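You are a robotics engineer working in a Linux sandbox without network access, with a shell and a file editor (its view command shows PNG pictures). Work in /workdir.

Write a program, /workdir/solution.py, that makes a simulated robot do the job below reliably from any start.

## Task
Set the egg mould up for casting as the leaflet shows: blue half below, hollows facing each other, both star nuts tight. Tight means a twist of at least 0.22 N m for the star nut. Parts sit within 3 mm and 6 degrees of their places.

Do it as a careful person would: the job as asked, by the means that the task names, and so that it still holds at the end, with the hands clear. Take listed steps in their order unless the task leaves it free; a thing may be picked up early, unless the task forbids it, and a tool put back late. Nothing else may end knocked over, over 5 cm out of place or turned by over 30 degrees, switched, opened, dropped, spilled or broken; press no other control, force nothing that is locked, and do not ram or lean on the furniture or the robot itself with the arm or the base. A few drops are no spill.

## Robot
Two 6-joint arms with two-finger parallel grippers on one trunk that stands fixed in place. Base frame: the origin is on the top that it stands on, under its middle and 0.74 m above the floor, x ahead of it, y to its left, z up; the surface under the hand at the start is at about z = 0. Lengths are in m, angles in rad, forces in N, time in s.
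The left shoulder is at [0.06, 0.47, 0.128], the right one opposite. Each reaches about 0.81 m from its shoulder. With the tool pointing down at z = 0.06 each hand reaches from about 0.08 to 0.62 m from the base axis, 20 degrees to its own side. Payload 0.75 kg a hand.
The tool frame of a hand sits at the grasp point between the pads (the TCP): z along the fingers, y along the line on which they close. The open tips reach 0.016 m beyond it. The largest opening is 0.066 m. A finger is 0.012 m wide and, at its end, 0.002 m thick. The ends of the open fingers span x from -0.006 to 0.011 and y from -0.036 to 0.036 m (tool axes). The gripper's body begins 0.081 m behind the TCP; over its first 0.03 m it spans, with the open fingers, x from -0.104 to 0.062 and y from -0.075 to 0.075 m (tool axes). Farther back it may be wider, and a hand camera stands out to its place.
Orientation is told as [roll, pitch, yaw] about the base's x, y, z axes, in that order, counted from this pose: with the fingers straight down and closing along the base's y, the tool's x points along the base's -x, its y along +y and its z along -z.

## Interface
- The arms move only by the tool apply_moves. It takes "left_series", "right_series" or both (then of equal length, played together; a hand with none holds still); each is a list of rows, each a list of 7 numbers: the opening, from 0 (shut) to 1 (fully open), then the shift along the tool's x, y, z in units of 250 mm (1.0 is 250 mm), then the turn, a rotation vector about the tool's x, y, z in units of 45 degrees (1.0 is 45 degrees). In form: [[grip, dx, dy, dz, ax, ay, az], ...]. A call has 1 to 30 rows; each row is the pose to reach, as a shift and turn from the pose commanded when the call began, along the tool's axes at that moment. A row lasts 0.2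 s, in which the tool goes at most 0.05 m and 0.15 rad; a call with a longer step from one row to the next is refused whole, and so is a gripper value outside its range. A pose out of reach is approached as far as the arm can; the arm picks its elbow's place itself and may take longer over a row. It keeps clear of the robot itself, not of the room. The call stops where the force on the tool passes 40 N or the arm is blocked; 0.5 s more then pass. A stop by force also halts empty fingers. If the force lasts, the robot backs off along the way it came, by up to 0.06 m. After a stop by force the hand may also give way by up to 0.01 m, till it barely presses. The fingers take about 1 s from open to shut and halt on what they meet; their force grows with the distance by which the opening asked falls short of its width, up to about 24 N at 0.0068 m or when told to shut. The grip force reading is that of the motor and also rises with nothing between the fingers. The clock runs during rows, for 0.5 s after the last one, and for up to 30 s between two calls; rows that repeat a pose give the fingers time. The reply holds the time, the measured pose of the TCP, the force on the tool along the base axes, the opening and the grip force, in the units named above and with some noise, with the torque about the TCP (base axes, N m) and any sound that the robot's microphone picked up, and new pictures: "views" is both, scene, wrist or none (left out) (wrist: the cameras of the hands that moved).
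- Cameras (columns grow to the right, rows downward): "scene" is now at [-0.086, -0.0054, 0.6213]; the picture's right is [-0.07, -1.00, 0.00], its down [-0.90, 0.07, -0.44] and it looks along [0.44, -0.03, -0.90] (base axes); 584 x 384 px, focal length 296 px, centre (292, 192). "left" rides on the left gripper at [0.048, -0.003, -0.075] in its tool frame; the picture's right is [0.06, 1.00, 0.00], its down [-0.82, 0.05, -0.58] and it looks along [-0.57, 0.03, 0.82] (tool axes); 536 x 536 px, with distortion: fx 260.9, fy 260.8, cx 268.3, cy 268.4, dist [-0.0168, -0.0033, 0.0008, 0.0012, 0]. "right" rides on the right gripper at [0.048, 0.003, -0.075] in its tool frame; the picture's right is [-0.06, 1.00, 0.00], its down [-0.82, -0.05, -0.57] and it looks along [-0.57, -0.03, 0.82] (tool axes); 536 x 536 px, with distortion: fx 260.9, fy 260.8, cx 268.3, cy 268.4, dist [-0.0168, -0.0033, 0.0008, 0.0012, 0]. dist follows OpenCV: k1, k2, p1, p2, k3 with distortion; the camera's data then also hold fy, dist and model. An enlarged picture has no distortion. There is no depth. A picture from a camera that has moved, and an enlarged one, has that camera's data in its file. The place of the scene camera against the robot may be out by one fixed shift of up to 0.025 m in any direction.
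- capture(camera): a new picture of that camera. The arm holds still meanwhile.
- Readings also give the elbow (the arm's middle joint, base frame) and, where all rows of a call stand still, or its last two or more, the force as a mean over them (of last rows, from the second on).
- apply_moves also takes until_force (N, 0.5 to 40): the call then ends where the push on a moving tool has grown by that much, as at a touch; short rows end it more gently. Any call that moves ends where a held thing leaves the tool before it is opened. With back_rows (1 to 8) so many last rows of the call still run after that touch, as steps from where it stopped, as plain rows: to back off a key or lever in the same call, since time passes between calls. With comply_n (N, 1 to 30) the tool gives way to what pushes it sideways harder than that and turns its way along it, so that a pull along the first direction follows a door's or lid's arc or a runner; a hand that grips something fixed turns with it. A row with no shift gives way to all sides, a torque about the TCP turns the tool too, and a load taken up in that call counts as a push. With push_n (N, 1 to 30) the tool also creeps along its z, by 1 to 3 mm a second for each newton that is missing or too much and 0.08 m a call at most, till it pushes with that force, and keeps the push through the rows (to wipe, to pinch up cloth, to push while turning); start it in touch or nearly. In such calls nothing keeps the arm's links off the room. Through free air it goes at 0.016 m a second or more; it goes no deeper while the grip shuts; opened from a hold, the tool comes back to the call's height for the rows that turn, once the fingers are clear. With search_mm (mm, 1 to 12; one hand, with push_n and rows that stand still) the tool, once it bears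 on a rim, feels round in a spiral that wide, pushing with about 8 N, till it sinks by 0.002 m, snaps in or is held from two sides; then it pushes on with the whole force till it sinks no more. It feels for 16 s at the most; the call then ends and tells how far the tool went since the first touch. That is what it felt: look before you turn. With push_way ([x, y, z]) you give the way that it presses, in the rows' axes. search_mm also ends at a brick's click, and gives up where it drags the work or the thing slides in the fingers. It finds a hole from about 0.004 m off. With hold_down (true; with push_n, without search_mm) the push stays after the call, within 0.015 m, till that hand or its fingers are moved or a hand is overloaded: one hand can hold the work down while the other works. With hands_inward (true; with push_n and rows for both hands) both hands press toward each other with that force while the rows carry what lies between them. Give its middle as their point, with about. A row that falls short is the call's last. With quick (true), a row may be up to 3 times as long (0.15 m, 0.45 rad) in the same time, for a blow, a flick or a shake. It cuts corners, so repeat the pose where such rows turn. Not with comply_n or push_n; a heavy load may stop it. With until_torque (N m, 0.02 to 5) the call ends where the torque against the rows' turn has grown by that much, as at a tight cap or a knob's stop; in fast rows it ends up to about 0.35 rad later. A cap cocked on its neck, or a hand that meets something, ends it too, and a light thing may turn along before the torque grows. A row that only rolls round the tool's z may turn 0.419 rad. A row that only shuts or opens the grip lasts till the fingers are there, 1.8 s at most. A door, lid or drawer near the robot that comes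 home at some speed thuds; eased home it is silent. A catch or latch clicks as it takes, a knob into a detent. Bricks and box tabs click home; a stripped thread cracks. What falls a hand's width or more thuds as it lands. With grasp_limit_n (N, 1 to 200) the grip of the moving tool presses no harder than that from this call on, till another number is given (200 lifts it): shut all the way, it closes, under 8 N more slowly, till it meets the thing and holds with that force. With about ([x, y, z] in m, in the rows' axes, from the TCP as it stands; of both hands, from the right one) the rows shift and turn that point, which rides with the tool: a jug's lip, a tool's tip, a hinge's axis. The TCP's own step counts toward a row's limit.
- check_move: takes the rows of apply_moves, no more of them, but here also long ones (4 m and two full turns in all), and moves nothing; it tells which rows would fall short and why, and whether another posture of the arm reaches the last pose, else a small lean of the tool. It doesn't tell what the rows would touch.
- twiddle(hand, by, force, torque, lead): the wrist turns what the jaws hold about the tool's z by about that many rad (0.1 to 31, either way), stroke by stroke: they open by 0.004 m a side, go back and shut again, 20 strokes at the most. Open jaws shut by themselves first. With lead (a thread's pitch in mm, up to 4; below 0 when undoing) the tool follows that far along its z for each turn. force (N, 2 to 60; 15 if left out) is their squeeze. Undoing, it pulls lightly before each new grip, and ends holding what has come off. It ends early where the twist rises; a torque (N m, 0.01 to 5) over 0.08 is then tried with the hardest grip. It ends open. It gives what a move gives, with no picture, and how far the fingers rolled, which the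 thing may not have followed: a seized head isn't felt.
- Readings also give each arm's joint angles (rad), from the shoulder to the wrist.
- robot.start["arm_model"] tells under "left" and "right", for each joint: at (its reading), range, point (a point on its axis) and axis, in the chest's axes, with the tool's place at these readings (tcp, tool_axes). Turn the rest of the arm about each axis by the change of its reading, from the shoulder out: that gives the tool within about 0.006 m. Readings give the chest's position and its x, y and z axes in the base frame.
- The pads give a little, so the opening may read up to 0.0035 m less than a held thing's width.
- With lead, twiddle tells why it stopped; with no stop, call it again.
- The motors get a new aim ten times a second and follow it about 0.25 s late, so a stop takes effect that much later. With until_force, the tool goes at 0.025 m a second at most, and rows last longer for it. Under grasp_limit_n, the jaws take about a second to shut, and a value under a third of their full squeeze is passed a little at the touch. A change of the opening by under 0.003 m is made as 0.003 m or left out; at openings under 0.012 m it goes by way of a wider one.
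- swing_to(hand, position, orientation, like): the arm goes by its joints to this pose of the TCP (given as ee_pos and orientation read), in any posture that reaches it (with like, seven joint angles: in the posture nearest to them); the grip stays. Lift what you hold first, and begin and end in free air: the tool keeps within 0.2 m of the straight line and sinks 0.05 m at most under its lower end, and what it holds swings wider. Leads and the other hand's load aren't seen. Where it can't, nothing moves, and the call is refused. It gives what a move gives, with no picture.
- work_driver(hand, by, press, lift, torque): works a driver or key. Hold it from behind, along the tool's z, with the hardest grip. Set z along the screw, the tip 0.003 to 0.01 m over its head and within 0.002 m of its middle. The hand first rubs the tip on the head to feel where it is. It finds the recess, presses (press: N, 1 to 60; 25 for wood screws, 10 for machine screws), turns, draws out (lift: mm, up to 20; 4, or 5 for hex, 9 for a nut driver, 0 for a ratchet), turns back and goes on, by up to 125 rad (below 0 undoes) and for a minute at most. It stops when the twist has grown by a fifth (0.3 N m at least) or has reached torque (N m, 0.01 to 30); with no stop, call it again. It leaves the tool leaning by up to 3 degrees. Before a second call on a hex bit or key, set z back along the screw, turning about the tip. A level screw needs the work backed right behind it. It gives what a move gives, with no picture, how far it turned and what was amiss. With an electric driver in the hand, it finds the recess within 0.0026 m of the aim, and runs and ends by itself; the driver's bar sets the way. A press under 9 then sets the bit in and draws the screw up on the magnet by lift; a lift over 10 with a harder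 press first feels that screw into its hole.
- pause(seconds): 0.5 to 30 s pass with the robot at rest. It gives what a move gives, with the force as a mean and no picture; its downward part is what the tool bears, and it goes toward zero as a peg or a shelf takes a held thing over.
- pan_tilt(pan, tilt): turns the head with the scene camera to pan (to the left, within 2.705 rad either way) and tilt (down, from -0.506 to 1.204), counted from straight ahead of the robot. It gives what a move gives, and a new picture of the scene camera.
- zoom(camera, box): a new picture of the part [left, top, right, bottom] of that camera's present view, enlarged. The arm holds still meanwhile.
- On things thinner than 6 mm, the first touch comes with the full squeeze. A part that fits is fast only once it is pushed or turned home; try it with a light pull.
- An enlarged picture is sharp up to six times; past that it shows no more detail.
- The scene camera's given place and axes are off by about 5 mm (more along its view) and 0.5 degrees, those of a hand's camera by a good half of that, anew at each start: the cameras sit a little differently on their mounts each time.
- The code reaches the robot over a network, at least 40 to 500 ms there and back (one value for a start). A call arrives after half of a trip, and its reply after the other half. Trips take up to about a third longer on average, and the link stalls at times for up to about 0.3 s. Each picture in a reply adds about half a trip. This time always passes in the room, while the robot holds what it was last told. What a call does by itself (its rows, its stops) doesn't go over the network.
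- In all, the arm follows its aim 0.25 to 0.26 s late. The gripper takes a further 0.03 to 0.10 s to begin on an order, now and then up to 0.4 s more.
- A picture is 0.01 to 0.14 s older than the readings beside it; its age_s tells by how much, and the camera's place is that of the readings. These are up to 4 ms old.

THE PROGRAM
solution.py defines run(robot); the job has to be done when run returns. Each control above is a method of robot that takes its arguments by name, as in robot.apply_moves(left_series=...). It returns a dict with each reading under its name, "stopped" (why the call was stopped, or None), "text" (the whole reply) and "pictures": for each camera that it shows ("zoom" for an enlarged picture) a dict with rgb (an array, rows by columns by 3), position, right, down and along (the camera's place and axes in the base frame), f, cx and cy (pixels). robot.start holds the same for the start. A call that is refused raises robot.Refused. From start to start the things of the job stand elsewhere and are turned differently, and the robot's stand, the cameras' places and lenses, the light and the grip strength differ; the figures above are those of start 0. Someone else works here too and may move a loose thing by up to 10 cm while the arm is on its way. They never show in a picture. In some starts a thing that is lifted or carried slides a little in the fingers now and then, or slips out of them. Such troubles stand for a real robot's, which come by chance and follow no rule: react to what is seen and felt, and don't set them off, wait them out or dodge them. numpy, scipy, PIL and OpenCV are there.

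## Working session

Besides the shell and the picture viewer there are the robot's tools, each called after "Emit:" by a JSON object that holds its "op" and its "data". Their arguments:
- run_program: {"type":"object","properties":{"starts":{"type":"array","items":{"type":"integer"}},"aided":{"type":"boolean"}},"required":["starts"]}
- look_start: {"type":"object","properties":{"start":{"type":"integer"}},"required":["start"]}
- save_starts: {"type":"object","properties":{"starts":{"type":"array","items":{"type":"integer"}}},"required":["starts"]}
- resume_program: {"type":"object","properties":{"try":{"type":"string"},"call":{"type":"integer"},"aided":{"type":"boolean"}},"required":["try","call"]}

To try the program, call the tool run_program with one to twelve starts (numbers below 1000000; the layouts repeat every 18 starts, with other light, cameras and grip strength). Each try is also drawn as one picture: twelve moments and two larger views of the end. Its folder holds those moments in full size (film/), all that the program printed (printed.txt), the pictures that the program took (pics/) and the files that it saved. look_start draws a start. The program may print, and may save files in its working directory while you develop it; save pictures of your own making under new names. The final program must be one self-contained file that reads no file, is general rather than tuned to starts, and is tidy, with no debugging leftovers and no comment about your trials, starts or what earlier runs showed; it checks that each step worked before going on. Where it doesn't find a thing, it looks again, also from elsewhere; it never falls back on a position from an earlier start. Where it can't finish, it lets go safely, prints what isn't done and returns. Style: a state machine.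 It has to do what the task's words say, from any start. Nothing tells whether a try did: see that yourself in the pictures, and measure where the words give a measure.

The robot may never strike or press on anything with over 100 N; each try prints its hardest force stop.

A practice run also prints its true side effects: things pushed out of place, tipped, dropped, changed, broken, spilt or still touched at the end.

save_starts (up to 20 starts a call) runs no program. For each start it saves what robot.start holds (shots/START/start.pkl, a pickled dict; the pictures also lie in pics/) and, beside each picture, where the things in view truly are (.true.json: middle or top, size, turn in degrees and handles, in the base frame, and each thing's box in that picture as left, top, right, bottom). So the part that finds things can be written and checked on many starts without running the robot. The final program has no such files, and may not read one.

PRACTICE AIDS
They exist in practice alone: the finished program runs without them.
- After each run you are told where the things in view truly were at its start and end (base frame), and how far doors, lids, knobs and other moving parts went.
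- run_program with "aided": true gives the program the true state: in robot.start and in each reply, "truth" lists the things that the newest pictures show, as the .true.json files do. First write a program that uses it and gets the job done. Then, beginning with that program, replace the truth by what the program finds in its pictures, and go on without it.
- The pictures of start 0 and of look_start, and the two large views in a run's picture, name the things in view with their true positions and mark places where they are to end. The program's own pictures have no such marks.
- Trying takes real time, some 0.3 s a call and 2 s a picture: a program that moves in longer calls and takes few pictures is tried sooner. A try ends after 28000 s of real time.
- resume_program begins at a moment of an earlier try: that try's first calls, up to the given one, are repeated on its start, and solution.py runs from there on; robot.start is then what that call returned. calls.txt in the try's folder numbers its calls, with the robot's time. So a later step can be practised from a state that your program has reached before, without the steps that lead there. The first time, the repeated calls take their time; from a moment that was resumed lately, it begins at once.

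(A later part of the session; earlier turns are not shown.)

```bash
cd /workdir && cat src/a_head.py src/b_shapes.py src/c_fit.py
```

```text
import cv2
import numpy as np
from scipy.spatial import ConvexHull
from scipy.spatial.transform import Rotation

MM = 0.001
DEG = np.pi / 180
HANDS = ("left", "right")
DOWN = np.diag([-1.0, 1.0, -1.0])       # tool axes with the fingers straight down
UP = np.array([0.0, 0.0, 1.0])


# ---------------------------------------------------------------- poses (4 x 4)

def rot(vec):
    return cv2.Rodrigues(np.asarray(vec, float))[0]


def rotvec(R):
    return Rotation.from_matrix(R).as_rotvec()


def pose(p=(0, 0, 0), R=None):
    T = np.eye(4)
    T[:3, 3] = p
    if R is not None:
        T[:3, :3] = R
    return T


def flat(x, y, yaw=0.0, z=0.0):
    return pose((x, y, z), rot((0, 0, yaw)))


def inv(T):
    return pose(-T[:3, :3].T @ T[:3, 3], T[:3, :3].T)


def carry(T, pts):
    return np.asarray(pts) @ T[:3, :3].T + T[:3, 3]


def nudge(T, d):
    """T shifted by d[:3] and turned about its own origin by d[3:], in the outer axes."""
    return pose(T[:3, 3] + d[:3], rot(d[3:]) @ T[:3, :3])


def gap(A, B):
    """The nudge that takes B to A."""
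    return np.r_[A[:3, 3] - B[:3, 3], rotvec(A[:3, :3] @ B[:3, :3].T)]


def shifted(T, d):
    return pose(T[:3, 3] + d, T[:3, :3])


def heading(T):
    return np.arctan2(T[1, 0], T[0, 0])


def wrap(a, period=2 * np.pi):
    return (a + period / 2) % period - period / 2


def norm(v):
    return np.linalg.norm(v, axis=-1)


def unit(v):
    return v / np.maximum(norm(v), 1e-12)[..., None]


def spread(*sigmas):
    return np.diag(np.square(sigmas))


# ---------------------------------------------------------------- solids

class Slab:
    """A plate with rounded corners, round holes, and perhaps a window through it or outlines on its top."""

    def __init__(self, length, width, height, corner, holes=(), window=None, marks=(), feet=0.0):
        self.half = np.array([length, width]) * MM / 2
        self.height, self.corner = height * MM, corner * MM
        self.holes = np.array(holes, float).reshape(-1, 3) * MM
        self.window = None if window is None else np.array(window) * MM / 2
        self.low, self.high = np.r_[-self.half, feet * MM], np.r_[self.half, self.height]
        rims = [self.outline(self.half, self.corner)]
        if self.window is not None:
            p, n = self.outline(self.window, 0.5 * MM)
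            rims.append((p, -n))
        rings = [(p, n, z) for p, n in rims for z in (self.low[2], self.height)]
        for x, y, diameter in self.holes:
            n = circle(16)
            rings.append((np.array([x, y]) + n * diameter / 2, -n, self.height))
        for p in marks:
            rings.append((p * MM, unit(np.roll(p, 1, 0) - np.roll(p, -1, 0))[:, ::-1] * (-1, 1), self.height))
        self.points = np.vstack([np.c_[p, np.full(len(p), z)] for p, n, z in rings])
        self.tangents = np.vstack([np.c_[-n[:, 1], n[:, 0], np.zeros(len(n))] for p, n, z in rings])

    @staticmethod
    def outline(half, corner, step=5 * MM):
        points, normals = [], []
        for k in range(4):
            turn = rot((0, 0, k * np.pi / 2))[:2, :2]
            a, b = (half if k % 2 == 0 else half[::-1]) - corner
            count = max(3, int(2 * b / step))
            along = ((np.arange(count) + 0.5) / count * 2 - 1) * b
            arc = circle(4 * max(1, int(corner / (2 * MM))), 0.5)[:int(corner / (2 * MM))]
            points.append(np.vstack([np.c_[np.full(count, a + corner), along], [a, b] + corner * arc]) @ turn.T)
            normals.append(np.vstack([np.tile([1.0, 0], (count, 1)), arc]) @ turn.T)
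        return np.vstack(points), np.vstack(normals)

    def distance(self, p):
        q = np.abs(p[..., :2]) - self.half + self.corner
        d = norm(np.maximum(q, 0)) + np.minimum(q.max(-1), 0) - self.corner
        if self.window is not None:
            d = np.maximum(d, (self.window - np.abs(p[..., :2])).min(-1))
        for x, y, diameter in self.holes:
            d = np.maximum(d, diameter / 2 - np.hypot(p[..., 0] - x, p[..., 1] - y))
        return join(d, np.maximum(self.low[2] - p[..., 2], p[..., 2] - self.height))

    def edges(self, eye):
        points, tangents = [self.points], [self.tangents]
        for sx in (-1, 1):
            for sy in (-1, 1):
                centre = (self.half - self.corner) * (sx, sy)
                for n in grazing(eye[:2] - centre, self.corner):
                    if n[0] * sx > 0 and n[1] * sy > 0:
                        z = np.linspace(0.2, 0.8, 4) * self.height
                        points.append(np.c_[np.tile(centre + n * self.corner, (4, 1)), z])
                        tangents.append(np.tile(UP, (4, 1)))
        return np.vstack(points), np.vstack(tangents)


class Lathe:
    """A turned solid: (radius, height) pairs from the bottom up, with a bore of the same form."""

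    def __init__(self, profile, bore=(), at=(0, 0), rings=None, lobes=0.0):
        self.profile = np.array(profile, float) * MM
        self.bore = np.array(bore, float).reshape(-1, 2) * MM
        self.at = np.array([*at, 0.0]) * MM
        self.lobes = lobes * MM
        reach = self.profile[:, 0].max() + self.lobes
        self.low = self.at + (-reach, -reach, self.profile[0, 1])
        self.high = self.at + (reach, reach, self.profile[-1, 1])
        points, tangents = [], []
        chosen = self.profile if rings is None else self.profile[list(rings)]
        for r, z, wave in [(r, z, self.lobes) for r, z in chosen] + [(r, z, 0) for r, z in self.bore[-1:]]:
            n = circle(int(np.clip(r / MM * 3.5, 16, 48)))
            angle = np.arctan2(n[:, 1], n[:, 0])[:, None]
            radius = r + wave * np.cos(6 * angle)
            points.append(np.c_[n * radius, np.full(len(n), z)])
            t = n[:, ::-1] * (-1, 1) * radius - 6 * wave * np.sin(6 * angle) * n
            tangents.append(np.c_[unit(t), np.zeros(len(n))])
        self.points = np.vstack(points or [np.zeros((0, 3))]) + self.at
        self.tangents = np.vstack(tangents or [np.zeros((0, 3))])

    def distance(self, p):
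        p = p - self.at
        r, z = np.hypot(p[..., 0], p[..., 1]), p[..., 2]
        d = r - np.interp(z, self.profile[:, 1], self.profile[:, 0])
        if self.lobes:
            d -= self.lobes * np.cos(6 * np.arctan2(p[..., 1], p[..., 0]))
        if len(self.bore):
            d = np.maximum(d, np.interp(z, self.bore[:, 1], self.bore[:, 0]) - r)
        return join(d, np.maximum(self.low[2] - z, z - self.high[2]))

    def edges(self, eye):
        points, tangents = [self.points], [self.tangents]
        eye = eye - self.at
        for (r0, z0), (r1, z1) in zip(self.profile[:-1], self.profile[1:]):
            if z1 - z0 > 2.5 * MM and not self.lobes:
                count = int(np.clip((z1 - z0) / (1.2 * MM), 4, 16))
                s = (np.arange(count)[:, None] + 0.5) / count
                for n in grazing(eye[:2], r0 + (r1 - r0) * (eye[2] - z0) / (z1 - z0)):
                    a, b = np.r_[n * r0, z0], np.r_[n * r1, z1]
                    points.append(a + (b - a) * s + self.at)
                    tangents.append(np.tile(unit(b - a), (count, 1)))
        return np.vstack(points), np.vstack(tangents)


class Hull:
    """A convex solid round some corner points; it only hides things."""

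    def __init__(self, corners):
        self.corners = np.array(corners, float)
        self.planes = np.unique(ConvexHull(self.corners).equations.round(7), axis=0)
        self.low, self.high = self.corners.min(0), self.corners.max(0)
        self.points = self.corners

    def distance(self, p):
        return (p @ self.planes[:, :3].T + self.planes[:, 3]).max(-1)


def circle(count, phase=0.0):
    a = (np.arange(count) + phase) * 2 * np.pi / count
    return np.c_[np.cos(a), np.sin(a)]


def grazing(eye, radius):
    """Normals of a circle round the origin where sight lines from the eye graze it."""
    if norm(eye) <= abs(radius):
        return []
    a, b = np.arctan2(eye[1], eye[0]), np.arccos(radius / norm(eye))
    return [np.array([np.cos(c), np.sin(c)]) for c in (a - b, a + b)]


def join(across, along):
    return np.hypot(np.maximum(across, 0), np.maximum(along, 0)) + np.minimum(np.maximum(across, along), 0)


def hidden(solid, points, eye, margin):
    """Which points the solid, grown by the margin, hides from the eye (all in the solid's axes)."""
    ray = eye - points
    ray = np.where(np.abs(ray) < 1e-9, 1e-9, ray)
    grow = max(margin, 0)
    a, b = (solid.low - grow - points) / ray, (solid.high + grow - points) / ray
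    enter, leave = np.minimum(a, b).max(1).clip(0, 1), np.maximum(a, b).min(1).clip(0, 1)
    hit = np.flatnonzero(leave > enter)
    result = np.zeros(len(points), bool)
    if len(hit):
        s = enter[hit, None] + (leave - enter)[hit, None] * np.linspace(0.01, 0.99, 28)
        result[hit] = solid.distance(points[hit, None] + ray[hit, None] * s[..., None]).min(1) < margin
    return result


class Wire:
    """Straight edges that are always in sight."""

    def __init__(self, segments, count=24):
        a, b = np.array(segments).transpose(1, 0, 2)
        s = np.linspace(0.1, 0.9, count)[:, None, None]
        self.points, self.tangents = (a + (b - a) * s).reshape(-1, 3), np.tile(unit(b - a), (count, 1))
        self.low = self.high = np.zeros(3)

    def distance(self, p):
        return np.ones(p.shape[:-1])

    def edges(self, eye):
        return self.points, self.tangents


# ---------------------------------------------------------------- pictures and edge fitting

class View:
    """A picture with its lens. Points are given in the camera's axes: right, down, along."""

    def __init__(self, picture):
        self.rgb = np.asarray(picture["rgb"])[..., :3]
        self.f = np.array([picture["f"], picture.get("fy") or picture["f"]], float)
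        self.centre = np.array([picture["cx"], picture["cy"]]) - 0.5
        self.dist = np.array(picture.get("dist", np.zeros(5)), float)
        axes = np.array([picture["right"], picture["down"], picture["along"]], float).T
        self.given = pose(picture["position"], Rotation.from_matrix(axes).as_matrix())
        self.size = np.array(self.rgb.shape[1::-1])
        self.smooth = cv2.GaussianBlur(self.rgb.astype(np.float32), (0, 0), 0.9)
        self.fields = {}

    def project(self, points):
        points = np.asarray(points)
        xy = np.clip(points[..., :2] / np.maximum(points[..., 2:], 1e-4), -2, 2)
        x, y = xy[..., 0], xy[..., 1]
        k1, k2, p1, p2, k3 = self.dist
        r2 = np.minimum(x * x + y * y, 3)
        radial = 1 + r2 * (k1 + r2 * (k2 + r2 * k3))
        bent = np.stack([x * radial + 2 * p1 * x * y + p2 * (r2 + 2 * x * x),
                         y * radial + 2 * p2 * x * y + p1 * (r2 + 2 * y * y)], -1)
        return bent * self.f + self.centre

    def rays(self, pixels):
        plain = (np.asarray(pixels, float).reshape(-1, 1, 2) - self.centre) / self.f
        xy = cv2.undistortPoints(plain, np.eye(3), self.dist).reshape(-1, 2)
        return np.c_[xy, np.ones(len(xy))]

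    def within(self, pixels, border):
        return ((pixels > border) & (pixels < self.size - 1 - border)).all(-1)

    def field(self, blur):
        """Thin edges as (cos, sin) of twice their direction, blurred so that a clear line peaks at 1."""
        if None not in self.fields:
            soft = cv2.GaussianBlur(self.smooth, (0, 0), 0.9)
            gx, gy = (cv2.Sobel(soft, cv2.CV_32F, *order) / 8 for order in ((1, 0), (0, 1)))
            c, s = (gx * gx - gy * gy).mean(2), 2 * (gx * gy).mean(2)
            power = np.hypot(c, s) + 1e-6
            angle = np.arctan2(s, c) / 2
            x, y = np.meshgrid(*(np.arange(n, dtype=np.float32) for n in self.size))
            dx, dy = np.cos(angle), np.sin(angle)
            ridge = ((power >= cv2.remap(power, x + dx, y + dy, cv2.INTER_LINEAR))
                     & (power >= cv2.remap(power, x - dx, y - dy, cv2.INTER_LINEAR)))
            self.faint = max(1.0, 3.5 * np.sqrt(np.median(power)))
            weight = ridge / (power + self.faint ** 2)
            self.fields[None] = np.dstack([c * weight, s * weight]).astype(np.float32)
        if blur not in self.fields:
            step = max(1, blur // 2)
            small = cv2.resize(self.fields[None], None, fx=1 / step, fy=1 / step, interpolation=cv2.INTER_AREA)
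            self.fields[blur] = cv2.GaussianBlur(small, (0, 0), blur / step) * blur * 2.5, step
        return self.fields[blur]

    def edges_near(self, pixels, normals, reach):
        """Offset (px) and clearness (0 to 1) of the likeliest edge along each normal."""
        self.field(1)
        steps = np.arange(-np.ceil(reach) - 2, np.ceil(reach) + 2.1, 0.5)
        line = pixels[:, None] + normals[:, None] * steps[:, None]
        side = (normals[:, ::-1] * (-1, 1))[:, None]
        colour = sum(sample(self.smooth, line + side * k) for k in (-1.5, 0, 1.5)) / 3
        slope = np.sqrt(np.square(colour[:, 2:] - colour[:, :-2]).mean(2))
        before, here, after = slope[:, :-2], slope[:, 1:-1], slope[:, 2:]
        steps = steps[2:-2]
        clear = here ** 2 / (here ** 2 + (1.5 * self.faint) ** 2) * ((here >= before) & (here > after))
        best = (clear * here ** 0.3 * np.exp(-(steps / reach) ** 2)).argmax(1)
        a, b, c = (m[np.arange(len(best)), best] for m in (before, here, after))
        fine = np.clip(0.5 * (a - c) / np.minimum(a - 2 * b + c, -1e-6), -0.5, 0.5) * 0.5
        return steps[best] + fine, clear[np.arange(len(best)), best]


def sample(image, pixels):
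    pixels = pixels.astype(np.float32)
    return cv2.remap(image, pixels[..., 0], pixels[..., 1], cv2.INTER_LINEAR, borderMode=cv2.BORDER_REPLICATE)


def visible_edges(body, blockers):
    """Edge points and tangents of a body, a list of (solid, pose), seen from the origin past the blockers."""
    points, tangents = [], []
    for solid, T in body:
        p, t = solid.edges(np.linalg.inv(T)[:3, 3])
        points.append(carry(T, p))
        tangents.append(t @ T[:3, :3].T)
    points, tangents = np.vstack(points), np.vstack(tangents)
    for solid, T, margin in [(s, T, -0.15 * MM) for s, T in body] + list(blockers):
        back = np.linalg.inv(T)
        keep = ~hidden(solid, carry(back, points), back[:3, 3], margin)
        points, tangents = points[keep], tangents[keep]
    return points, tangents


class Trace:
    """The edge points of a body that one view shows, and how a nudge of the body moves them in it."""

    def __init__(self, view, points, tangents, origin, border=4):
        pixels = view.project(points)
        keep = np.flatnonzero(view.within(pixels, border) & (points[:, 2] > 0.01))
        keep = keep[np.sort(np.unique(pixels[keep] // 2.5 @ (1, 10000), return_index=True)[1])]    # one to a spot
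        points, tangents, self.pixels = points[keep], tangents[keep], pixels[keep]
        along = unit(view.project(points + tangents * 1e-4) - self.pixels)
        self.view, self.points, self.normals = view, points, along[:, ::-1] * (-1, 1)
        self.scale = view.f[0] / points[:, 2]
        moves = [np.broadcast_to(e, points.shape) for e in np.eye(3)] + [np.cross(e, points - origin) for e in np.eye(3)]
        self.flow = np.stack([(view.project(points + m * 1e-5) - self.pixels) / 1e-5 for m in moves], -1)
        self.across = np.einsum("nk,nkd->nd", self.normals, self.flow)

    def scores(self, nudges, blur):
        """For each nudge, the summed agreement of the moved points with the picture's edges."""
        field, step = self.view.field(int(2 ** np.clip(np.round(np.log2(blur * np.median(self.scale))), 0, 5)))
        pixels = self.pixels + (nudges @ self.flow.reshape(-1, 6).T).reshape(len(nudges), -1, 2)
        nx, ny = self.normals.T
        agreement = (sample(field, (pixels + 0.5) / step - 0.5) * np.c_[nx * nx - ny * ny, 2 * nx * ny]).sum(-1)
        return np.clip(agreement, -0.2, 0.8).sum(1)


class Fit:
    """The pose of a body in the camera's axes, fitted to the edges in pictures taken from one place.

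    body: (solid, pose in the body) pairs; blockers: (solid, pose in the camera's axes, margin).
    Results: pose, information (without the prior's), support (the share of edge points found),
    count (of edge points in sight) and surprise (the distance from the guess, in deviations).
    """

    def __init__(self, views, body, guess, prior, blockers=(), search=True):
        self.views, self.body, self.guess, self.blockers = views, body, guess, blockers
        self.prior = prior + spread(*[1e-5] * 3, *[1e-4] * 3)
        self.stiffness = np.linalg.inv(self.prior)
        self.pose, self.information, self.support, self.count, self.surprise = guess, np.zeros((6, 6)), 0.0, 0, 0.0
        seen = self.outline(guess)
        starts = self.search(seen) if search and self.traces(seen, guess) else [guess]
        results = [r for r in (self.refine(T) for T in starts) if r]
        if results:
            _, self.pose, self.information, self.support, self.count = max(results, key=lambda r: r[0])
            d = gap(self.pose, guess)
            self.surprise = np.sqrt(d @ self.stiffness @ d)

    def evidence(self):
        return self.count * (self.support - 0.4)

    def outline(self, T):
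        points, tangents = visible_edges([(s, T @ place) for s, place in self.body], self.blockers)
        return carry(inv(T), points), tangents @ T[:3, :3]

    def traces(self, seen, T, thin=1):
        points, tangents = carry(T, seen[0][::thin]), seen[1][::thin] @ T[:3, :3].T
        return [t for t in (Trace(v, points, tangents, T[:3, 3]) for v in self.views) if len(t.pixels) >= 6]

    def search(self, seen):
        """Annealed random search over the prior; returns a few distinct starting poses."""
        traces = self.traces(seen, self.guess, 1 + len(seen[0]) // 160) or self.traces(seen, self.guess)
        total = sum(len(t.pixels) for t in traces)
        moves = np.vstack([t.across / t.scale[:, None] for t in traces])
        metric = moves.T @ moves / total
        blur = max(0.4 * np.sqrt(np.trace(metric @ self.prior)), 0.3 * MM)
        finest = max(0.3 * MM, 1.2 / max(np.median(t.scale) for t in traces))
        rng = np.random.default_rng(0)
        cloud = 1.3 * rng.standard_normal((1500, 6)) @ np.linalg.cholesky(self.prior).T
        while True:
            score = sum(t.scores(cloud, blur) for t in traces) / total
            score -= 0.002 * np.einsum("ni,ij,nj->n", cloud, self.stiffness, cloud)
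            ranked, leaders = cloud[np.argsort(-score)[:300]], []
            while len(ranked) and len(leaders) < (3 if blur <= finest else 10):
                leaders.append(ranked[0])
                d = ranked - ranked[0]
                ranked = ranked[np.einsum("ni,ij,nj->n", d, metric, d) > (1.5 * blur) ** 2]
            if blur <= finest:
                return [nudge(self.guess, d) for d in leaders]
            local = np.linalg.cholesky(np.linalg.inv(self.stiffness + metric / (0.6 * blur) ** 2))
            cloud = np.vstack([leaders] + [d + rng.standard_normal((500 // (k + 2), 6)) @ local.T
                                           for k, d in enumerate(leaders)])
            blur = max(blur * 0.6, finest)

    def refine(self, T):
        for k, reach in enumerate((1.5, 1.0, 0.7, 0.5, 0.4, 0.4)):
            if k % 3 == 0:
                seen = self.outline(T)
            rows, offsets, clear, noise = [], [], [], []
            for t in self.traces(seen, T):
                offset, c = t.view.edges_near(t.pixels, t.normals, max(reach * MM * np.median(t.scale), 1 + reach * 1.5))
                rows.append(t.across)
                offsets.append(offset)
                clear.append(c)
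                noise.append(np.hypot(0.3, 0.08 * MM * t.scale))
            if not rows:
                return None
            noise, clear = np.concatenate(noise), np.concatenate(clear)
            A, b = np.vstack(rows) / noise[:, None], np.concatenate(offsets) / noise
            share = min(1.0, 25 / len(b))           # neighbouring points share their errors
            d, drift = np.zeros(6), gap(T, self.guess)
            for width in (5, 3, 2, 1.5):
                weight = clear / (1 + ((b - A @ d) / (width * max(1, reach / 0.5))) ** 2) ** 2
                information = (A.T * weight) @ A * share
                d = np.linalg.solve(information + self.stiffness, (A.T * weight) @ b * share - self.stiffness @ drift)
            T = nudge(T, d)
        found = np.minimum(1, 1.5 * clear) * np.exp(-((b - A @ d) / 3) ** 2)
        lengthwise = np.square(unit(A[:, :3]) @ T[:3, 0])
        support = min(found.mean(), (found @ lengthwise + 2) / (lengthwise.sum() + 2) + 0.15)
        drift = gap(T, self.guess)
        return found.sum() / (len(b) + 15) - 0.002 * drift @ self.stiffness @ drift, T, information, support, len(b)
```

```bash
cd /workdir && cat src/d_kin.py src/e_parts.py src/f_belief.py src/g_arm.py
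```

```text
# ---------------------------------------------------------------- arm kinematics

def turned(axis, angles):
    """Rotation matrices about y (axis 1) or z (axis 2) for an array of angles."""
    c, s = np.cos(angles), np.sin(angles)
    R = np.zeros(np.shape(angles) + (3, 3))
    i, j = (axis + 1) % 3, (axis + 2) % 3
    R[..., axis, axis], R[..., i, i], R[..., j, j], R[..., i, j], R[..., j, i] = 1, c, c, -s, s
    return R


class Chain:
    """Waist, shoulder, elbow and a three-axis wrist; both arms are counted like the right one."""

    def __init__(self, model, chest):
        point, at = np.array(model["point"]), np.array(model["at"])
        self.shoulder = point[1] + chest
        self.upper, self.fore = norm(point[3] - point[1]), norm(point[5] - point[3])
        self.hand = norm(np.array(model["tcp"]) - point[5])
        elbow, wrist = (unit(v) for v in (point[3] - point[1], point[5] - point[3]))
        self.crook = at[3] - np.arccos(elbow @ wrist)
        self.limits = np.delete(model["range"], 2, 0).T
        self.limits[0, [0, 2, 3, 4]] = -2.1, self.crook + 0.15, -1.9, 0.15     # clear of singular postures
        self.limits[1, [0, 3]] = 2.1, 1.9

    def links(self, q):
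        """Elbow and wrist points and tool poses for joint angles of any leading shape."""
        q = np.moveaxis(np.asarray(q, float), -1, 0)
        waist = turned(2, q[0])
        elbow = self.shoulder + self.upper * (waist @ turned(1, q[1] + self.crook))[..., 2]
        fore = waist @ turned(1, q[1] + q[2])
        wrist = elbow + self.fore * fore[..., 2]
        T = np.zeros(q.shape[1:] + (4, 4))
        T[..., :3, :3] = fore @ turned(2, q[3]) @ turned(1, q[4]) @ turned(2, q[5])
        T[..., :3, 3], T[..., 3, 3] = wrist + self.hand * T[..., :3, 2], 1
        return elbow, wrist, T

    def tool(self, q):
        return self.links(q)[2]

    def joints(self, T):
        w = T[..., :3, 3] - self.hand * T[..., :3, 2] - self.shoulder
        a, b, d = self.upper, self.fore, norm(w)
        waist = np.arctan2(w[..., 1], w[..., 0])
        lean = np.arctan2(norm(w[..., :2]), w[..., 2]) - np.arccos(np.clip((a * a + d * d - b * b) / (2 * a * d), -1, 1))
        bend = np.arccos(np.clip((d * d - a * a - b * b) / (2 * a * b), -1, 1))
        R = np.swapaxes(turned(2, waist) @ turned(1, lean + bend), -1, -2) @ T[..., :3, :3]
        return np.stack([waist, lean - self.crook, bend + self.crook, np.arctan2(R[..., 1, 2], R[..., 0, 2]),
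                         np.arccos(np.clip(R[..., 2, 2], -1, 1)), np.arctan2(R[..., 2, 1], -R[..., 2, 0])], -1)

    def room(self, q):
        """How far (rad) the joints are from their limits, less where a margin matters; below 0 is out of reach."""
        return np.minimum((q - self.limits[0]) * (1, 1, 0.35, 1, 0.6, 0.5), (self.limits[1] - q) * (1, 1, 1, 1, 1, 0.5)).min(-1)

    def between(self, a, b):
        """Joint angles from a to b, a row's length apart."""
        T = self.tool(np.linspace(a, b, 9))
        steps = np.array([gap(A, B) for A, B in zip(T[1:], T[:-1])])
        return list(np.linspace(a, b, int(8 * max(norm(steps[:, :3]).max() / 0.042, norm(steps[:, 3:]).max() / 0.13)) + 2)[1:])

# ---------------------------------------------------------------- the parts of the set (sizes in mm)

ORIGIN = np.eye(4)
TIP = 16 * MM           # from the TCP to the finger ends
FULL_OPENING = 66 * MM


def lying(height, middle, slope=0.0):
    """A turned part on its side along x, its top towards +x, with a point of its axis over the origin."""
    return pose((0, 0, height * MM), rot((0, np.pi / 2 - slope * DEG, 0))) @ pose((0, 0, -middle * MM))


class Grip:
    """A way to hold a part: the tool's pose in the part's axes, leaning about the line of closing."""

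    def __init__(self, width, pinch, depth, lean, along=0, offset=3.0, cost=0.0, final=True, roll=0):
        R = rot((roll * DEG, 0, 0)) @ rot((0, lean * DEG, 0)) @ DOWN
        self.width, self.cost, self.final = width * MM, cost, final
        self.pinch = np.array([offset * MM, 0, TIP - depth * MM])
        self.tool = pose(np.array([along, 0, pinch]) * MM - R @ self.pinch, R)


def grips(width, pinch, room, leans, fallen=False, **more):
    """Grips at several leans, each as deep as the room under the pinch lets the finger ends go."""
    tilts = [(90 - abs(lean) if fallen else abs(lean)) * DEG for lean in leans]
    return [Grip(width, pinch, min(8.0, (room - 5 * np.sin(t)) / np.cos(t)), lean, **more) for lean, t in zip(leans, tilts)]


def bar_grips(width, pinch, room):
    return [g for along in (0, -20, 20) for g in grips(width, pinch, room, LEANS, along=along, cost=abs(along) / 15)]


class Kind:
    """A sort of thing. Its origin is the middle of its underside as it sits in the set, its length along x.

    colour: brightness, red over blue and green over both, as logarithms against the table, and their tolerances.
    rests: the ways it can lie on the table. folds: how many turns about z look alike, 0 for all.
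    face: the solid that shows the colour.
    """

    def __init__(self, name, solids, colour=None, grips=(), rests=(ORIGIN,), folds=2, face=None, soft=False):
        self.name, self.colour, self.grips, self.rests, self.folds = name, colour, grips, rests, folds
        self.body, self.face, self.soft = [(solid, ORIGIN) for solid in solids], face or solids[0], soft
        self.low, self.high = np.min([s.low for s in solids], 0), np.max([s.high for s in solids], 0)
        self.height, self.middle = self.high[2], (self.low + self.high) / 2
        self.radius = norm(self.high - self.middle)
        self.points = np.vstack([s.points for s in solids])
        self.turns = np.array([flat(0, 0, a) for a in np.linspace(0, 2 * np.pi, folds or 24, endpoint=False)])

    def distance(self, p):
        return np.min([solid.distance(p) for solid, _ in self.body], 0)


def both(*holes):
    return [(side * x, 0, diameter) for x, diameter in holes for side in (-1, 1)]


def egg(side):
    c, s = circle(28).T
    return np.c_[side * (38.9 + 20.8 * c), 14.7 * s * (1 - 0.135 * c)]


LEANS = (0, -10, 10, -20, 20, -30, 30)
WOOD = (0.0, 0.65, 0.08), (0.3, 0.2, 0.1)
STUD = [(3.85, 20), (3.85, 96), (2.9, 98)]

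BASE = Kind("base", [Slab(300, 110, 20, 8.4, both((74, 11)), feet=2.4)]
            + [Lathe(STUD, at=(x, 0), rings=[2]) for x in (-118, 118)],
            ((0.38, 0.06, 0.0), (0.16, 0.12, 0.08)))
BLOCK = Kind("pin block", [Slab(190, 100, 24, 6, [(x, y, d) for x, d in ((-68, 11), (-8, 6.5), (60, 12.3)) for y in (-27, 27)])],
             WOOD, folds=1)
GUIDE = Kind("guide pin", [Lathe([(3.7, 0), (5, 2.5), (5, 49.5), (3.7, 52)], rings=[0, 3])], None,
             grips(10, 42, 20, (0, -10, -20, -30)) + grips(10, 38, 4, (-55, -45, -35), True) + grips(10, 26, 4, (-90, 90), True, final=False),
             [lying(5, 26)], folds=0)
BLUE = Kind("blue half", [Slab(170, 44, 22, 3.6, both((74, 10.4)), marks=[egg(-1), egg(1)])],
            ((0.1, -0.65, 0.11), (0.35, 0.25, 0.15)), bar_grips(44, 11, 8), soft=True)
PINK = Kind("pink half", [Slab(170, 44, 22, 3.6, both((74, 10.4), (53, 5.4), (24, 11.4)))],
            ((0.2, 0.33, -0.27), (0.35, 0.22, 0.13)), bar_grips(44, 11, 8), soft=True)
JACKET = Kind("jacket", [Slab(183, 57, 21, 4.4, window=(171, 45))], ((0.42, 0.12, 0.02), (0.2, 0.17, 0.08)),
              bar_grips(57, 11, 8))
PLATE = Kind("clamp plate", [Slab(270, 50, 10, 7.1, both((118, 8.7), (53, 5.4), (24, 11.6)))], WOOD, bar_grips(50, 5, 3.5))
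SPACER = Kind("spacer", [Lathe([(12, 0), (12, 9)], [(4.5, 0), (4.5, 9)])], ((-0.05, 1.2, 0.03), (0.3, 0.35, 0.14)),
              grips(24, 4.5, 3, LEANS), folds=0)
NUT = Kind("star nut", [Lathe([(16.4, 3.7), (16.4, 17)], [(4.35, 3.7), (4.35, 17)], lobes=1.24),
                        Lathe([(9, 0), (9, 3.7)], [(4.35, 0), (4.35, 3.7)], rings=[])], ((-0.8, 0.03, 0.0), (0.42, 0.2, 0.1)),
           grips(31, 10.5, 7, [0], offset=0.0) + grips(31, 10.5, 7, LEANS[1:], final=False), folds=6)
CORE = Kind("core pin", [Lathe([(7, 30), (7, 45), (6, 46)], rings=[0, 1]), Lathe([(1.3, 0), (2.5, 2), (2.5, 30)], rings=[0])],
            ((-0.35, 1.05, -0.45), (0.45, 0.45, 0.18)),
            grips(14, 38, 5.5, (-55, -45, -35), True) + grips(14, 38, 5.5, (55, 45), True, cost=2.5)
            + grips(14, 38, 5.5, (-90, 90, -75, 75, -105, 105), True, final=False)
            + [Grip(46, 23, 3.4, 0, cost=1.5, final=False, roll=roll) for roll in (-90, 90)],
            [lying(7, 38), lying(33, 38, 60), lying(22, 38, 35)], folds=0)
SPOUT = Kind("spout", [Lathe([(4.8, 0), (5.5, 1), (5.5, 16), (9, 16.01), (9, 19), (17, 36), (17, 50)],
                             [(3.5, 0), (3.5, 16), (7, 19), (15, 36), (15, 50)], rings=[0, 6])],
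             ((-0.5, 1.6, 0.6), (0.8, 0.6, 0.25)), grips(34, 43, 6, LEANS + (-40, 40))
             + grips(34, 43, 8, (-72, 72), True, final=False), [ORIGIN, lying(16.2, 36, 18)], folds=0)
LEAFLET = Kind("leaflet", [Wire([[(-0.21, -0.019, 0.001), (0.21, -0.019, 0.001)]]
                                + [[(x, -0.019, 0), (x, 0.009, 0.05)] for x in (-0.21, 0.21)])],
               ((0.5, 0.08, 0.0), (0.22, 0.18, 0.08)), folds=1, face=Slab(420, 16, 1, 1))
LEAFLET_STAND = Hull([(x, y, z) for x in (-0.21, 0.21) for y, z in ((-0.019, 0), (0.127, 0.266), (0.27, 0))])

# ---------------------------------------------------------------- what is known, and how well

def lever(start, end):
    """Turns a nudge about one point into the same motion about another."""
    J = np.eye(6)
    J[:3, 3:] = np.cross(np.eye(3), end - start).T
    return J


def axes(R):
    return np.kron(np.eye(2), R)


def doubt(across, up, tilt, spin):
    """A pose's covariance from deviations in mm and degrees."""
    return spread(across * MM, across * MM, up * MM, tilt * DEG, tilt * DEG, spin * DEG)


class Belief:
    """One Kalman filter over the poses of all things and the errors of the arms and the head."""

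    def __init__(self):
        self.items, self.cov = [], np.zeros((0, 0))

    def add(self, item):
        item.rows = slice(len(self.cov), len(self.cov) + 6)
        self.items.append(item)
        self.cov = np.pad(self.cov, (0, 6))
        return item

    def matrix(self, links):
        H = np.zeros((6, len(self.cov)))
        for item, J in links:
            H[:, item.rows] += J
        return H

    def derive(self, item, T, cov, links=()):
        """Gives the item a new pose whose error follows the linked items', with cov on top."""
        H = self.matrix(links)
        cross = H @ self.cov
        self.cov[item.rows], self.cov[:, item.rows] = cross, cross.T
        self.cov[item.rows, item.rows] = cross @ H.T + cov
        item.pose = T

    def loosen(self, item, cov, riders=()):
        """The item may have moved by cov, and the riders with it."""
        G = np.zeros((len(self.cov), 6))
        for other in (item, *riders):
            G[other.rows] = lever(item.pose[:3, 3], other.pose[:3, 3])
        self.cov += G @ cov @ G.T

    def variance(self, links):
        H = self.matrix(links)
        return H @ self.cov @ H.T

    def absorb(self, links, noise, fit):
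        H = self.matrix(links)
        cross = self.cov @ H.T
        gain = cross @ np.linalg.inv(np.eye(6) + fit.information @ (H @ cross + noise))
        step = gain @ (fit.information + fit.stiffness) @ gap(fit.pose, fit.guess)
        self.cov -= gain @ fit.information @ cross.T
        self.cov = (self.cov + self.cov.T) / 2
        for item in self.items:
            item.pose = nudge(item.pose, step[item.rows])


class Error:
    """How far a true pose is from the one reported."""

    def __init__(self, belief, cov):
        belief.derive(belief.add(self), ORIGIN, cov)

    def value(self):
        return gap(self.pose, ORIGIN)


class Thing:
    """Its pose is in the base frame, or in the tool's axes while an arm holds it."""

    def __init__(self, belief, kind):
        self.kind, self.arm, self.seat, self.found = kind, None, None, False
        self.hints = []     # poses to try first when it is lost
        belief.derive(belief.add(self), ORIGIN, np.zeros((6, 6)))

    def place(self):
        return self.arm.tool() @ self.pose if self.arm else self.pose

    def body(self):
        """Its solids; a rubber one is as much narrower as the fingers squeeze it."""
        squeeze = self.arm.opening / (2 * self.kind.high[1]) if self.arm and self.kind.soft else 1
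        return [(solid, np.diag([1, min(1, squeeze), 1, 1])) for solid, _ in self.kind.body]

    def middle(self):
        return carry(self.place(), self.kind.middle)

    def about_middle(self, cov, T=None):
        """A covariance meant for the thing's middle, as one for its origin; a round thing gets no spin."""
        T = self.pose if T is None else T
        J = lever(carry(T, self.kind.middle), T[:3, 3])
        if not self.kind.folds:
            J[3:, 3:] -= np.outer(T[:3, 2], T[:3, 2])
        return J @ cov @ J.T


class Eye:
    """A picture, the place it was taken from, and the errors that this place depends on."""

    def __init__(self, view, place, errors, pivot, arm=None, blockers=()):
        self.view, self.place, self.errors, self.pivot = view, place, errors, pivot
        self.arm, self.blockers = arm, list(blockers)

    def sight(self, thing):
        """The thing's pose in the camera's axes, and how it moves with the belief's items."""
        if thing.arm is self.arm is not None:
            back = inv(self.arm.mount)
            return back @ thing.pose, [(thing, axes(back[:3, :3]))]
        back, T = inv(self.place()), thing.place()
        turn = axes(back[:3, :3])
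        return back @ T, [(thing, turn)] + [(e, -turn @ lever(self.pivot, T[:3, 3])) for e in self.errors]

    def in_front(self, thing, T, others):
        """The solids that may hide a thing whose pose in the camera's axes is T."""
        centre, found = carry(T, thing.kind.middle), list(self.blockers)
        for other in others:
            if other is not thing and other.found:
                B = self.sight(other)[0]
                c = carry(B, other.kind.middle)
                nearest = centre * np.clip(c @ centre / (centre @ centre), 0, 1)
                if norm(c - nearest) < other.kind.radius + thing.kind.radius:
                    found += [(solid, B, (1.5 if other.arm else -0.3) * MM) for solid, _ in other.kind.body]
        return found

# ---------------------------------------------------------------- an arm

BLADE = np.array([(8.9, 0, 16.4), (-1.1, -0.2, 15.5), (8.9, 1, 16.4), (-1.1, 1, 15.5), (19, 27, -38), (-21, 27, -38),
                  (19, 5.5, -38), (-23.4, 6.1, -45), (-23, 7.5, -61), (-23, 27, -61), (19, 6, -61), (19, 27, -61)]) * MM
KNUCKLE = np.array([(x, y, z) for y in (5, 27) for x, z in
                    ((19, -40), (27, -46), (29, -52), (27, -59), (15, -80), (-20, -80), (-20, -60))]) * MM
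FINGER_LINES = np.array([(8.88, 0.19, 16.33), (-1.1, -0.17, 15.46), (-23.45, 6.17, -45), (16.37, 20.02, -24)]) * MM
FINGER_HULLS = [(Hull(corners * (1, side, 1)), side) for corners in (BLADE, KNUCKLE) for side in (1, -1)]


class Trouble(Exception):
    """A step did not work."""


def unwound(rows):
    """The rows with their turns counted on past a half turn."""
    for last, row in zip(rows, rows[1:]):
        turn = np.array(row[4:])
        row[4:] = min(turn, turn - 8 * unit(turn), key=lambda t: norm(t - last[4:])).tolist()
    return rows


class Arm:
    """Moves one arm against the friction of its joints and keeps track of where its hand truly is."""

    LOCAL = doubt(2.0, 2.0, 0.7, 0.7)       # the part of the reading's error that changes with the posture
    STIFFNESS = 850.0                       # N/m, up and down

    def __init__(self, robot, hand, belief):
        self.robot, self.hand, self.belief = robot, hand, belief
        self.chain = Chain(robot.start["arm_model"][hand], robot.start["chest position"])
        self.fixed, self.local = Error(belief, doubt(4, 4, 3, 3)), Error(belief, self.LOCAL)
        self.take(robot.start)
        self.lose_aim()
        self.seen_at, self.width = self.q, FULL_OPENING
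        self.mount = inv(self.read) @ View(robot.start["pictures"][hand]).given
        self.mount_known, self.load = False, None

    def take(self, reply):
        R = Rotation.from_euler("xyz", reply[self.hand + "_orientation"]).as_matrix() @ DOWN
        self.read = pose(reply[self.hand + "_ee_pos"], R)
        self.q, self.opening = self.chain.joints(self.read), reply[self.hand + "_opening"]
        return reply

    # -- true and read poses

    def likeness(self, q):
        return np.exp(-0.5 * np.sum(np.square((q - self.seen_at) / (0.6, 0.6, 0.8, 1.0, 1.0, 1.5))))

    def error(self, q):
        return self.fixed.value() + self.likeness(q) * self.local.value()

    def tool(self):
        return nudge(self.read, self.error(self.q))

    def joints(self, T):
        """The joint readings at which the tool truly has the pose T."""
        return self.chain.joints(nudge(T, -self.error(self.chain.joints(T))))

    def room(self, tools):
        error, read = self.fixed.value(), tools.copy()
        read[..., :3, :3] = rot(-error[3:]) @ tools[..., :3, :3]
        read[..., :3, 3] -= error[:3]
        return self.chain.room(self.chain.joints(read))

    # -- friction

    def friction(self, q):
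        """How far the aim must lie from each joint to bear its weight, and how much farther to make it slide."""
        _, wrist, T = self.chain.links(q)
        out = norm((0.75 * wrist + 0.25 * T[:3, 3] - self.chain.shoulder)[:2])
        return (np.array([0, 7.3 - 57 * out, -7.5, 0, -1.5, 0]) * 1e-3,
                np.array([2.3, 29.5 * out, 6.8, 2.4, 3.0, 2.4]) * 1e-3)

    def rest_aim(self, q):
        return self.chain.tool(q + self.friction(q)[0])

    def row(self, T):
        step = inv(self.aim) @ T
        return np.r_[self.width / FULL_OPENING, step[:3, 3] / 0.25, rotvec(step[:3, :3]) / (np.pi / 4)].tolist()

    def rows(self, aims):
        """Aims as rows from the present aim, with rows put in where a step is too long."""
        rows = []
        for last, T in zip([self.aim] + aims, aims):
            d = gap(T, last)
            count = int(max(norm(d[:3]) / 0.047, norm(d[3:]) / 0.143)) + 1
            rows += [self.row(nudge(last, d * (k + 1) / count)) for k in range(count)]
        return unwound(rows)

    def send(self, aims):
        """Plays the aims in as many calls as they need; gives the reason if one is stopped."""
        while aims:
            count = len(aims)
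            while len(rows := self.rows(aims[:count])) > 30:
                count -= 1
            reply = self.take(self.robot.apply_moves(**{self.hand + "_series": rows}))
            if reply["stopped"]:
                self.lose_aim()
                return reply["stopped"]
            self.aim, aims = aims[count - 1], aims[count:]

    def play(self, path, press=False):
        """Goes through the joint angles. Unless it is to press, it then eases off to where friction holds it still."""
        aims, lead, last = [], np.zeros(6), self.q
        for q in path:
            sag, band = self.friction(q)
            moving = np.abs(q - last) > 4e-4
            lead, last = np.where(moving, np.sign(q - last), lead), np.where(moving, q, last)
            aims.append(self.chain.tool(q + sag + lead * band))
        aims += aims[-1:] if press else aims[-1:] * 2 + [self.rest_aim(path[-1])]
        stopped = self.send(aims)
        if stopped:
            raise Trouble(f"the {self.hand} arm was stopped: {stopped}")
        if not press:
            self.landings += 1
            self.aim = nudge(self.aim, gap(self.read, self.chain.tool(path[-1])) * max(1 / self.landings, 0.15))

    def lose_aim(self):
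        """After a move that the robot steered itself, the aim is learnt anew from where the next moves land."""
        self.aim, self.landings = self.rest_aim(self.q), 0

    def line(self, T, step=0.02, press=False):
        """Goes straight to the true pose T."""
        start = self.tool()
        d = gap(T, start)
        count = int(max(norm(d[:3]) / step, norm(d[3:]) / (4 * step))) + 1
        path = [self.joints(nudge(start, d * (k + 1) / count)) for k in range(count)]
        if self.chain.room(np.array(path)).min() < min(0, self.chain.room(self.q) - 0.01):
            raise Trouble(f"a move is out of the {self.hand} arm's reach")
        self.play(path, press)

    def push(self, force, rows=2, **more):
        """Lets the robot press straight down with that force."""
        way = (-UP @ self.tool()[:3, :3]).tolist()
        reply = self.take(self.robot.apply_moves(**{self.hand + "_series": [self.row(self.aim)] * rows},
                                                 push_n=force, push_way=way, **more))
        self.lose_aim()
        self.aim = shifted(self.aim, -UP * force / self.STIFFNESS)
        return reply

    def can_follow(self, path):
        """Asks the robot whether the arm gets through the joint angles without meeting the robot itself."""
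        picks = np.unique(np.linspace(len(path) - 1, 0, 30).astype(int))
        reply = self.robot.check_move(**{self.hand + "_series": unwound([self.row(self.chain.tool(path[k])) for k in picks])})
        return not any("fall short" in key for key in reply)

    def miss(self, T, points):
        """How far points of the tool are from where the pose T would have them, sideways and in height."""
        d = carry(self.tool(), points) - carry(T, points)
        return norm(d[:, :2]).max(), np.abs(d[:, 2]).max()

    def settle(self, T, points, across, up=2 * MM, tries=4):
        for _ in range(tries):
            sideways, height = self.miss(T, points)
            if sideways < across and height < up:
                break
            self.line(T)

    def fingers(self, width):
        self.width = float(np.clip(width, 0, FULL_OPENING))
        return self.send([self.aim])

    # -- the hand's camera

    def eye(self):
        view = View(self.robot.capture(camera=self.hand)["pictures"][self.hand])
        if not self.mount_known and self.load is None:
            self.calibrate(view)
        keep = self.likeness(self.q)
        self.belief.derive(self.local, nudge(ORIGIN, keep * self.local.value()),
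                           (1 - keep ** 2) * self.LOCAL + doubt(0.3, 0.3, 0.08, 0.08), [(self.local, keep * np.eye(6))])
        self.seen_at, read = self.q, self.read
        blockers = [(hull, inv(self.mount) @ pose((0, side * self.opening / 2, 0)), 1.5 * MM) for hull, side in FINGER_HULLS]
        return Eye(view, lambda: nudge(read, self.fixed.value() + self.local.value()) @ self.mount,
                   [self.fixed, self.local], read[:3, 3], self, blockers)

    def calibrate(self, view):
        """Finds how the camera sits on the hand from the fingers' edges in its picture."""
        corners = [(FINGER_LINES + (0, self.opening / 2, 0)) * (1, side, 1) for side in (1, -1)]
        body = [(Wire([c[list(ends)] for c in corners for ends in ((0, 1), (1, 2), (0, 3))]), ORIGIN)]
        guess = inv(self.mount)
        J = lever(np.zeros(3), guess[:3, 3])
        fit = Fit([view], body, guess, J @ doubt(3, 3, 0.3, 0.3) @ J.T)
        if fit.support > 0.5:
            self.mount, self.mount_known = inv(fit.pose), fit.support > 0.7
```

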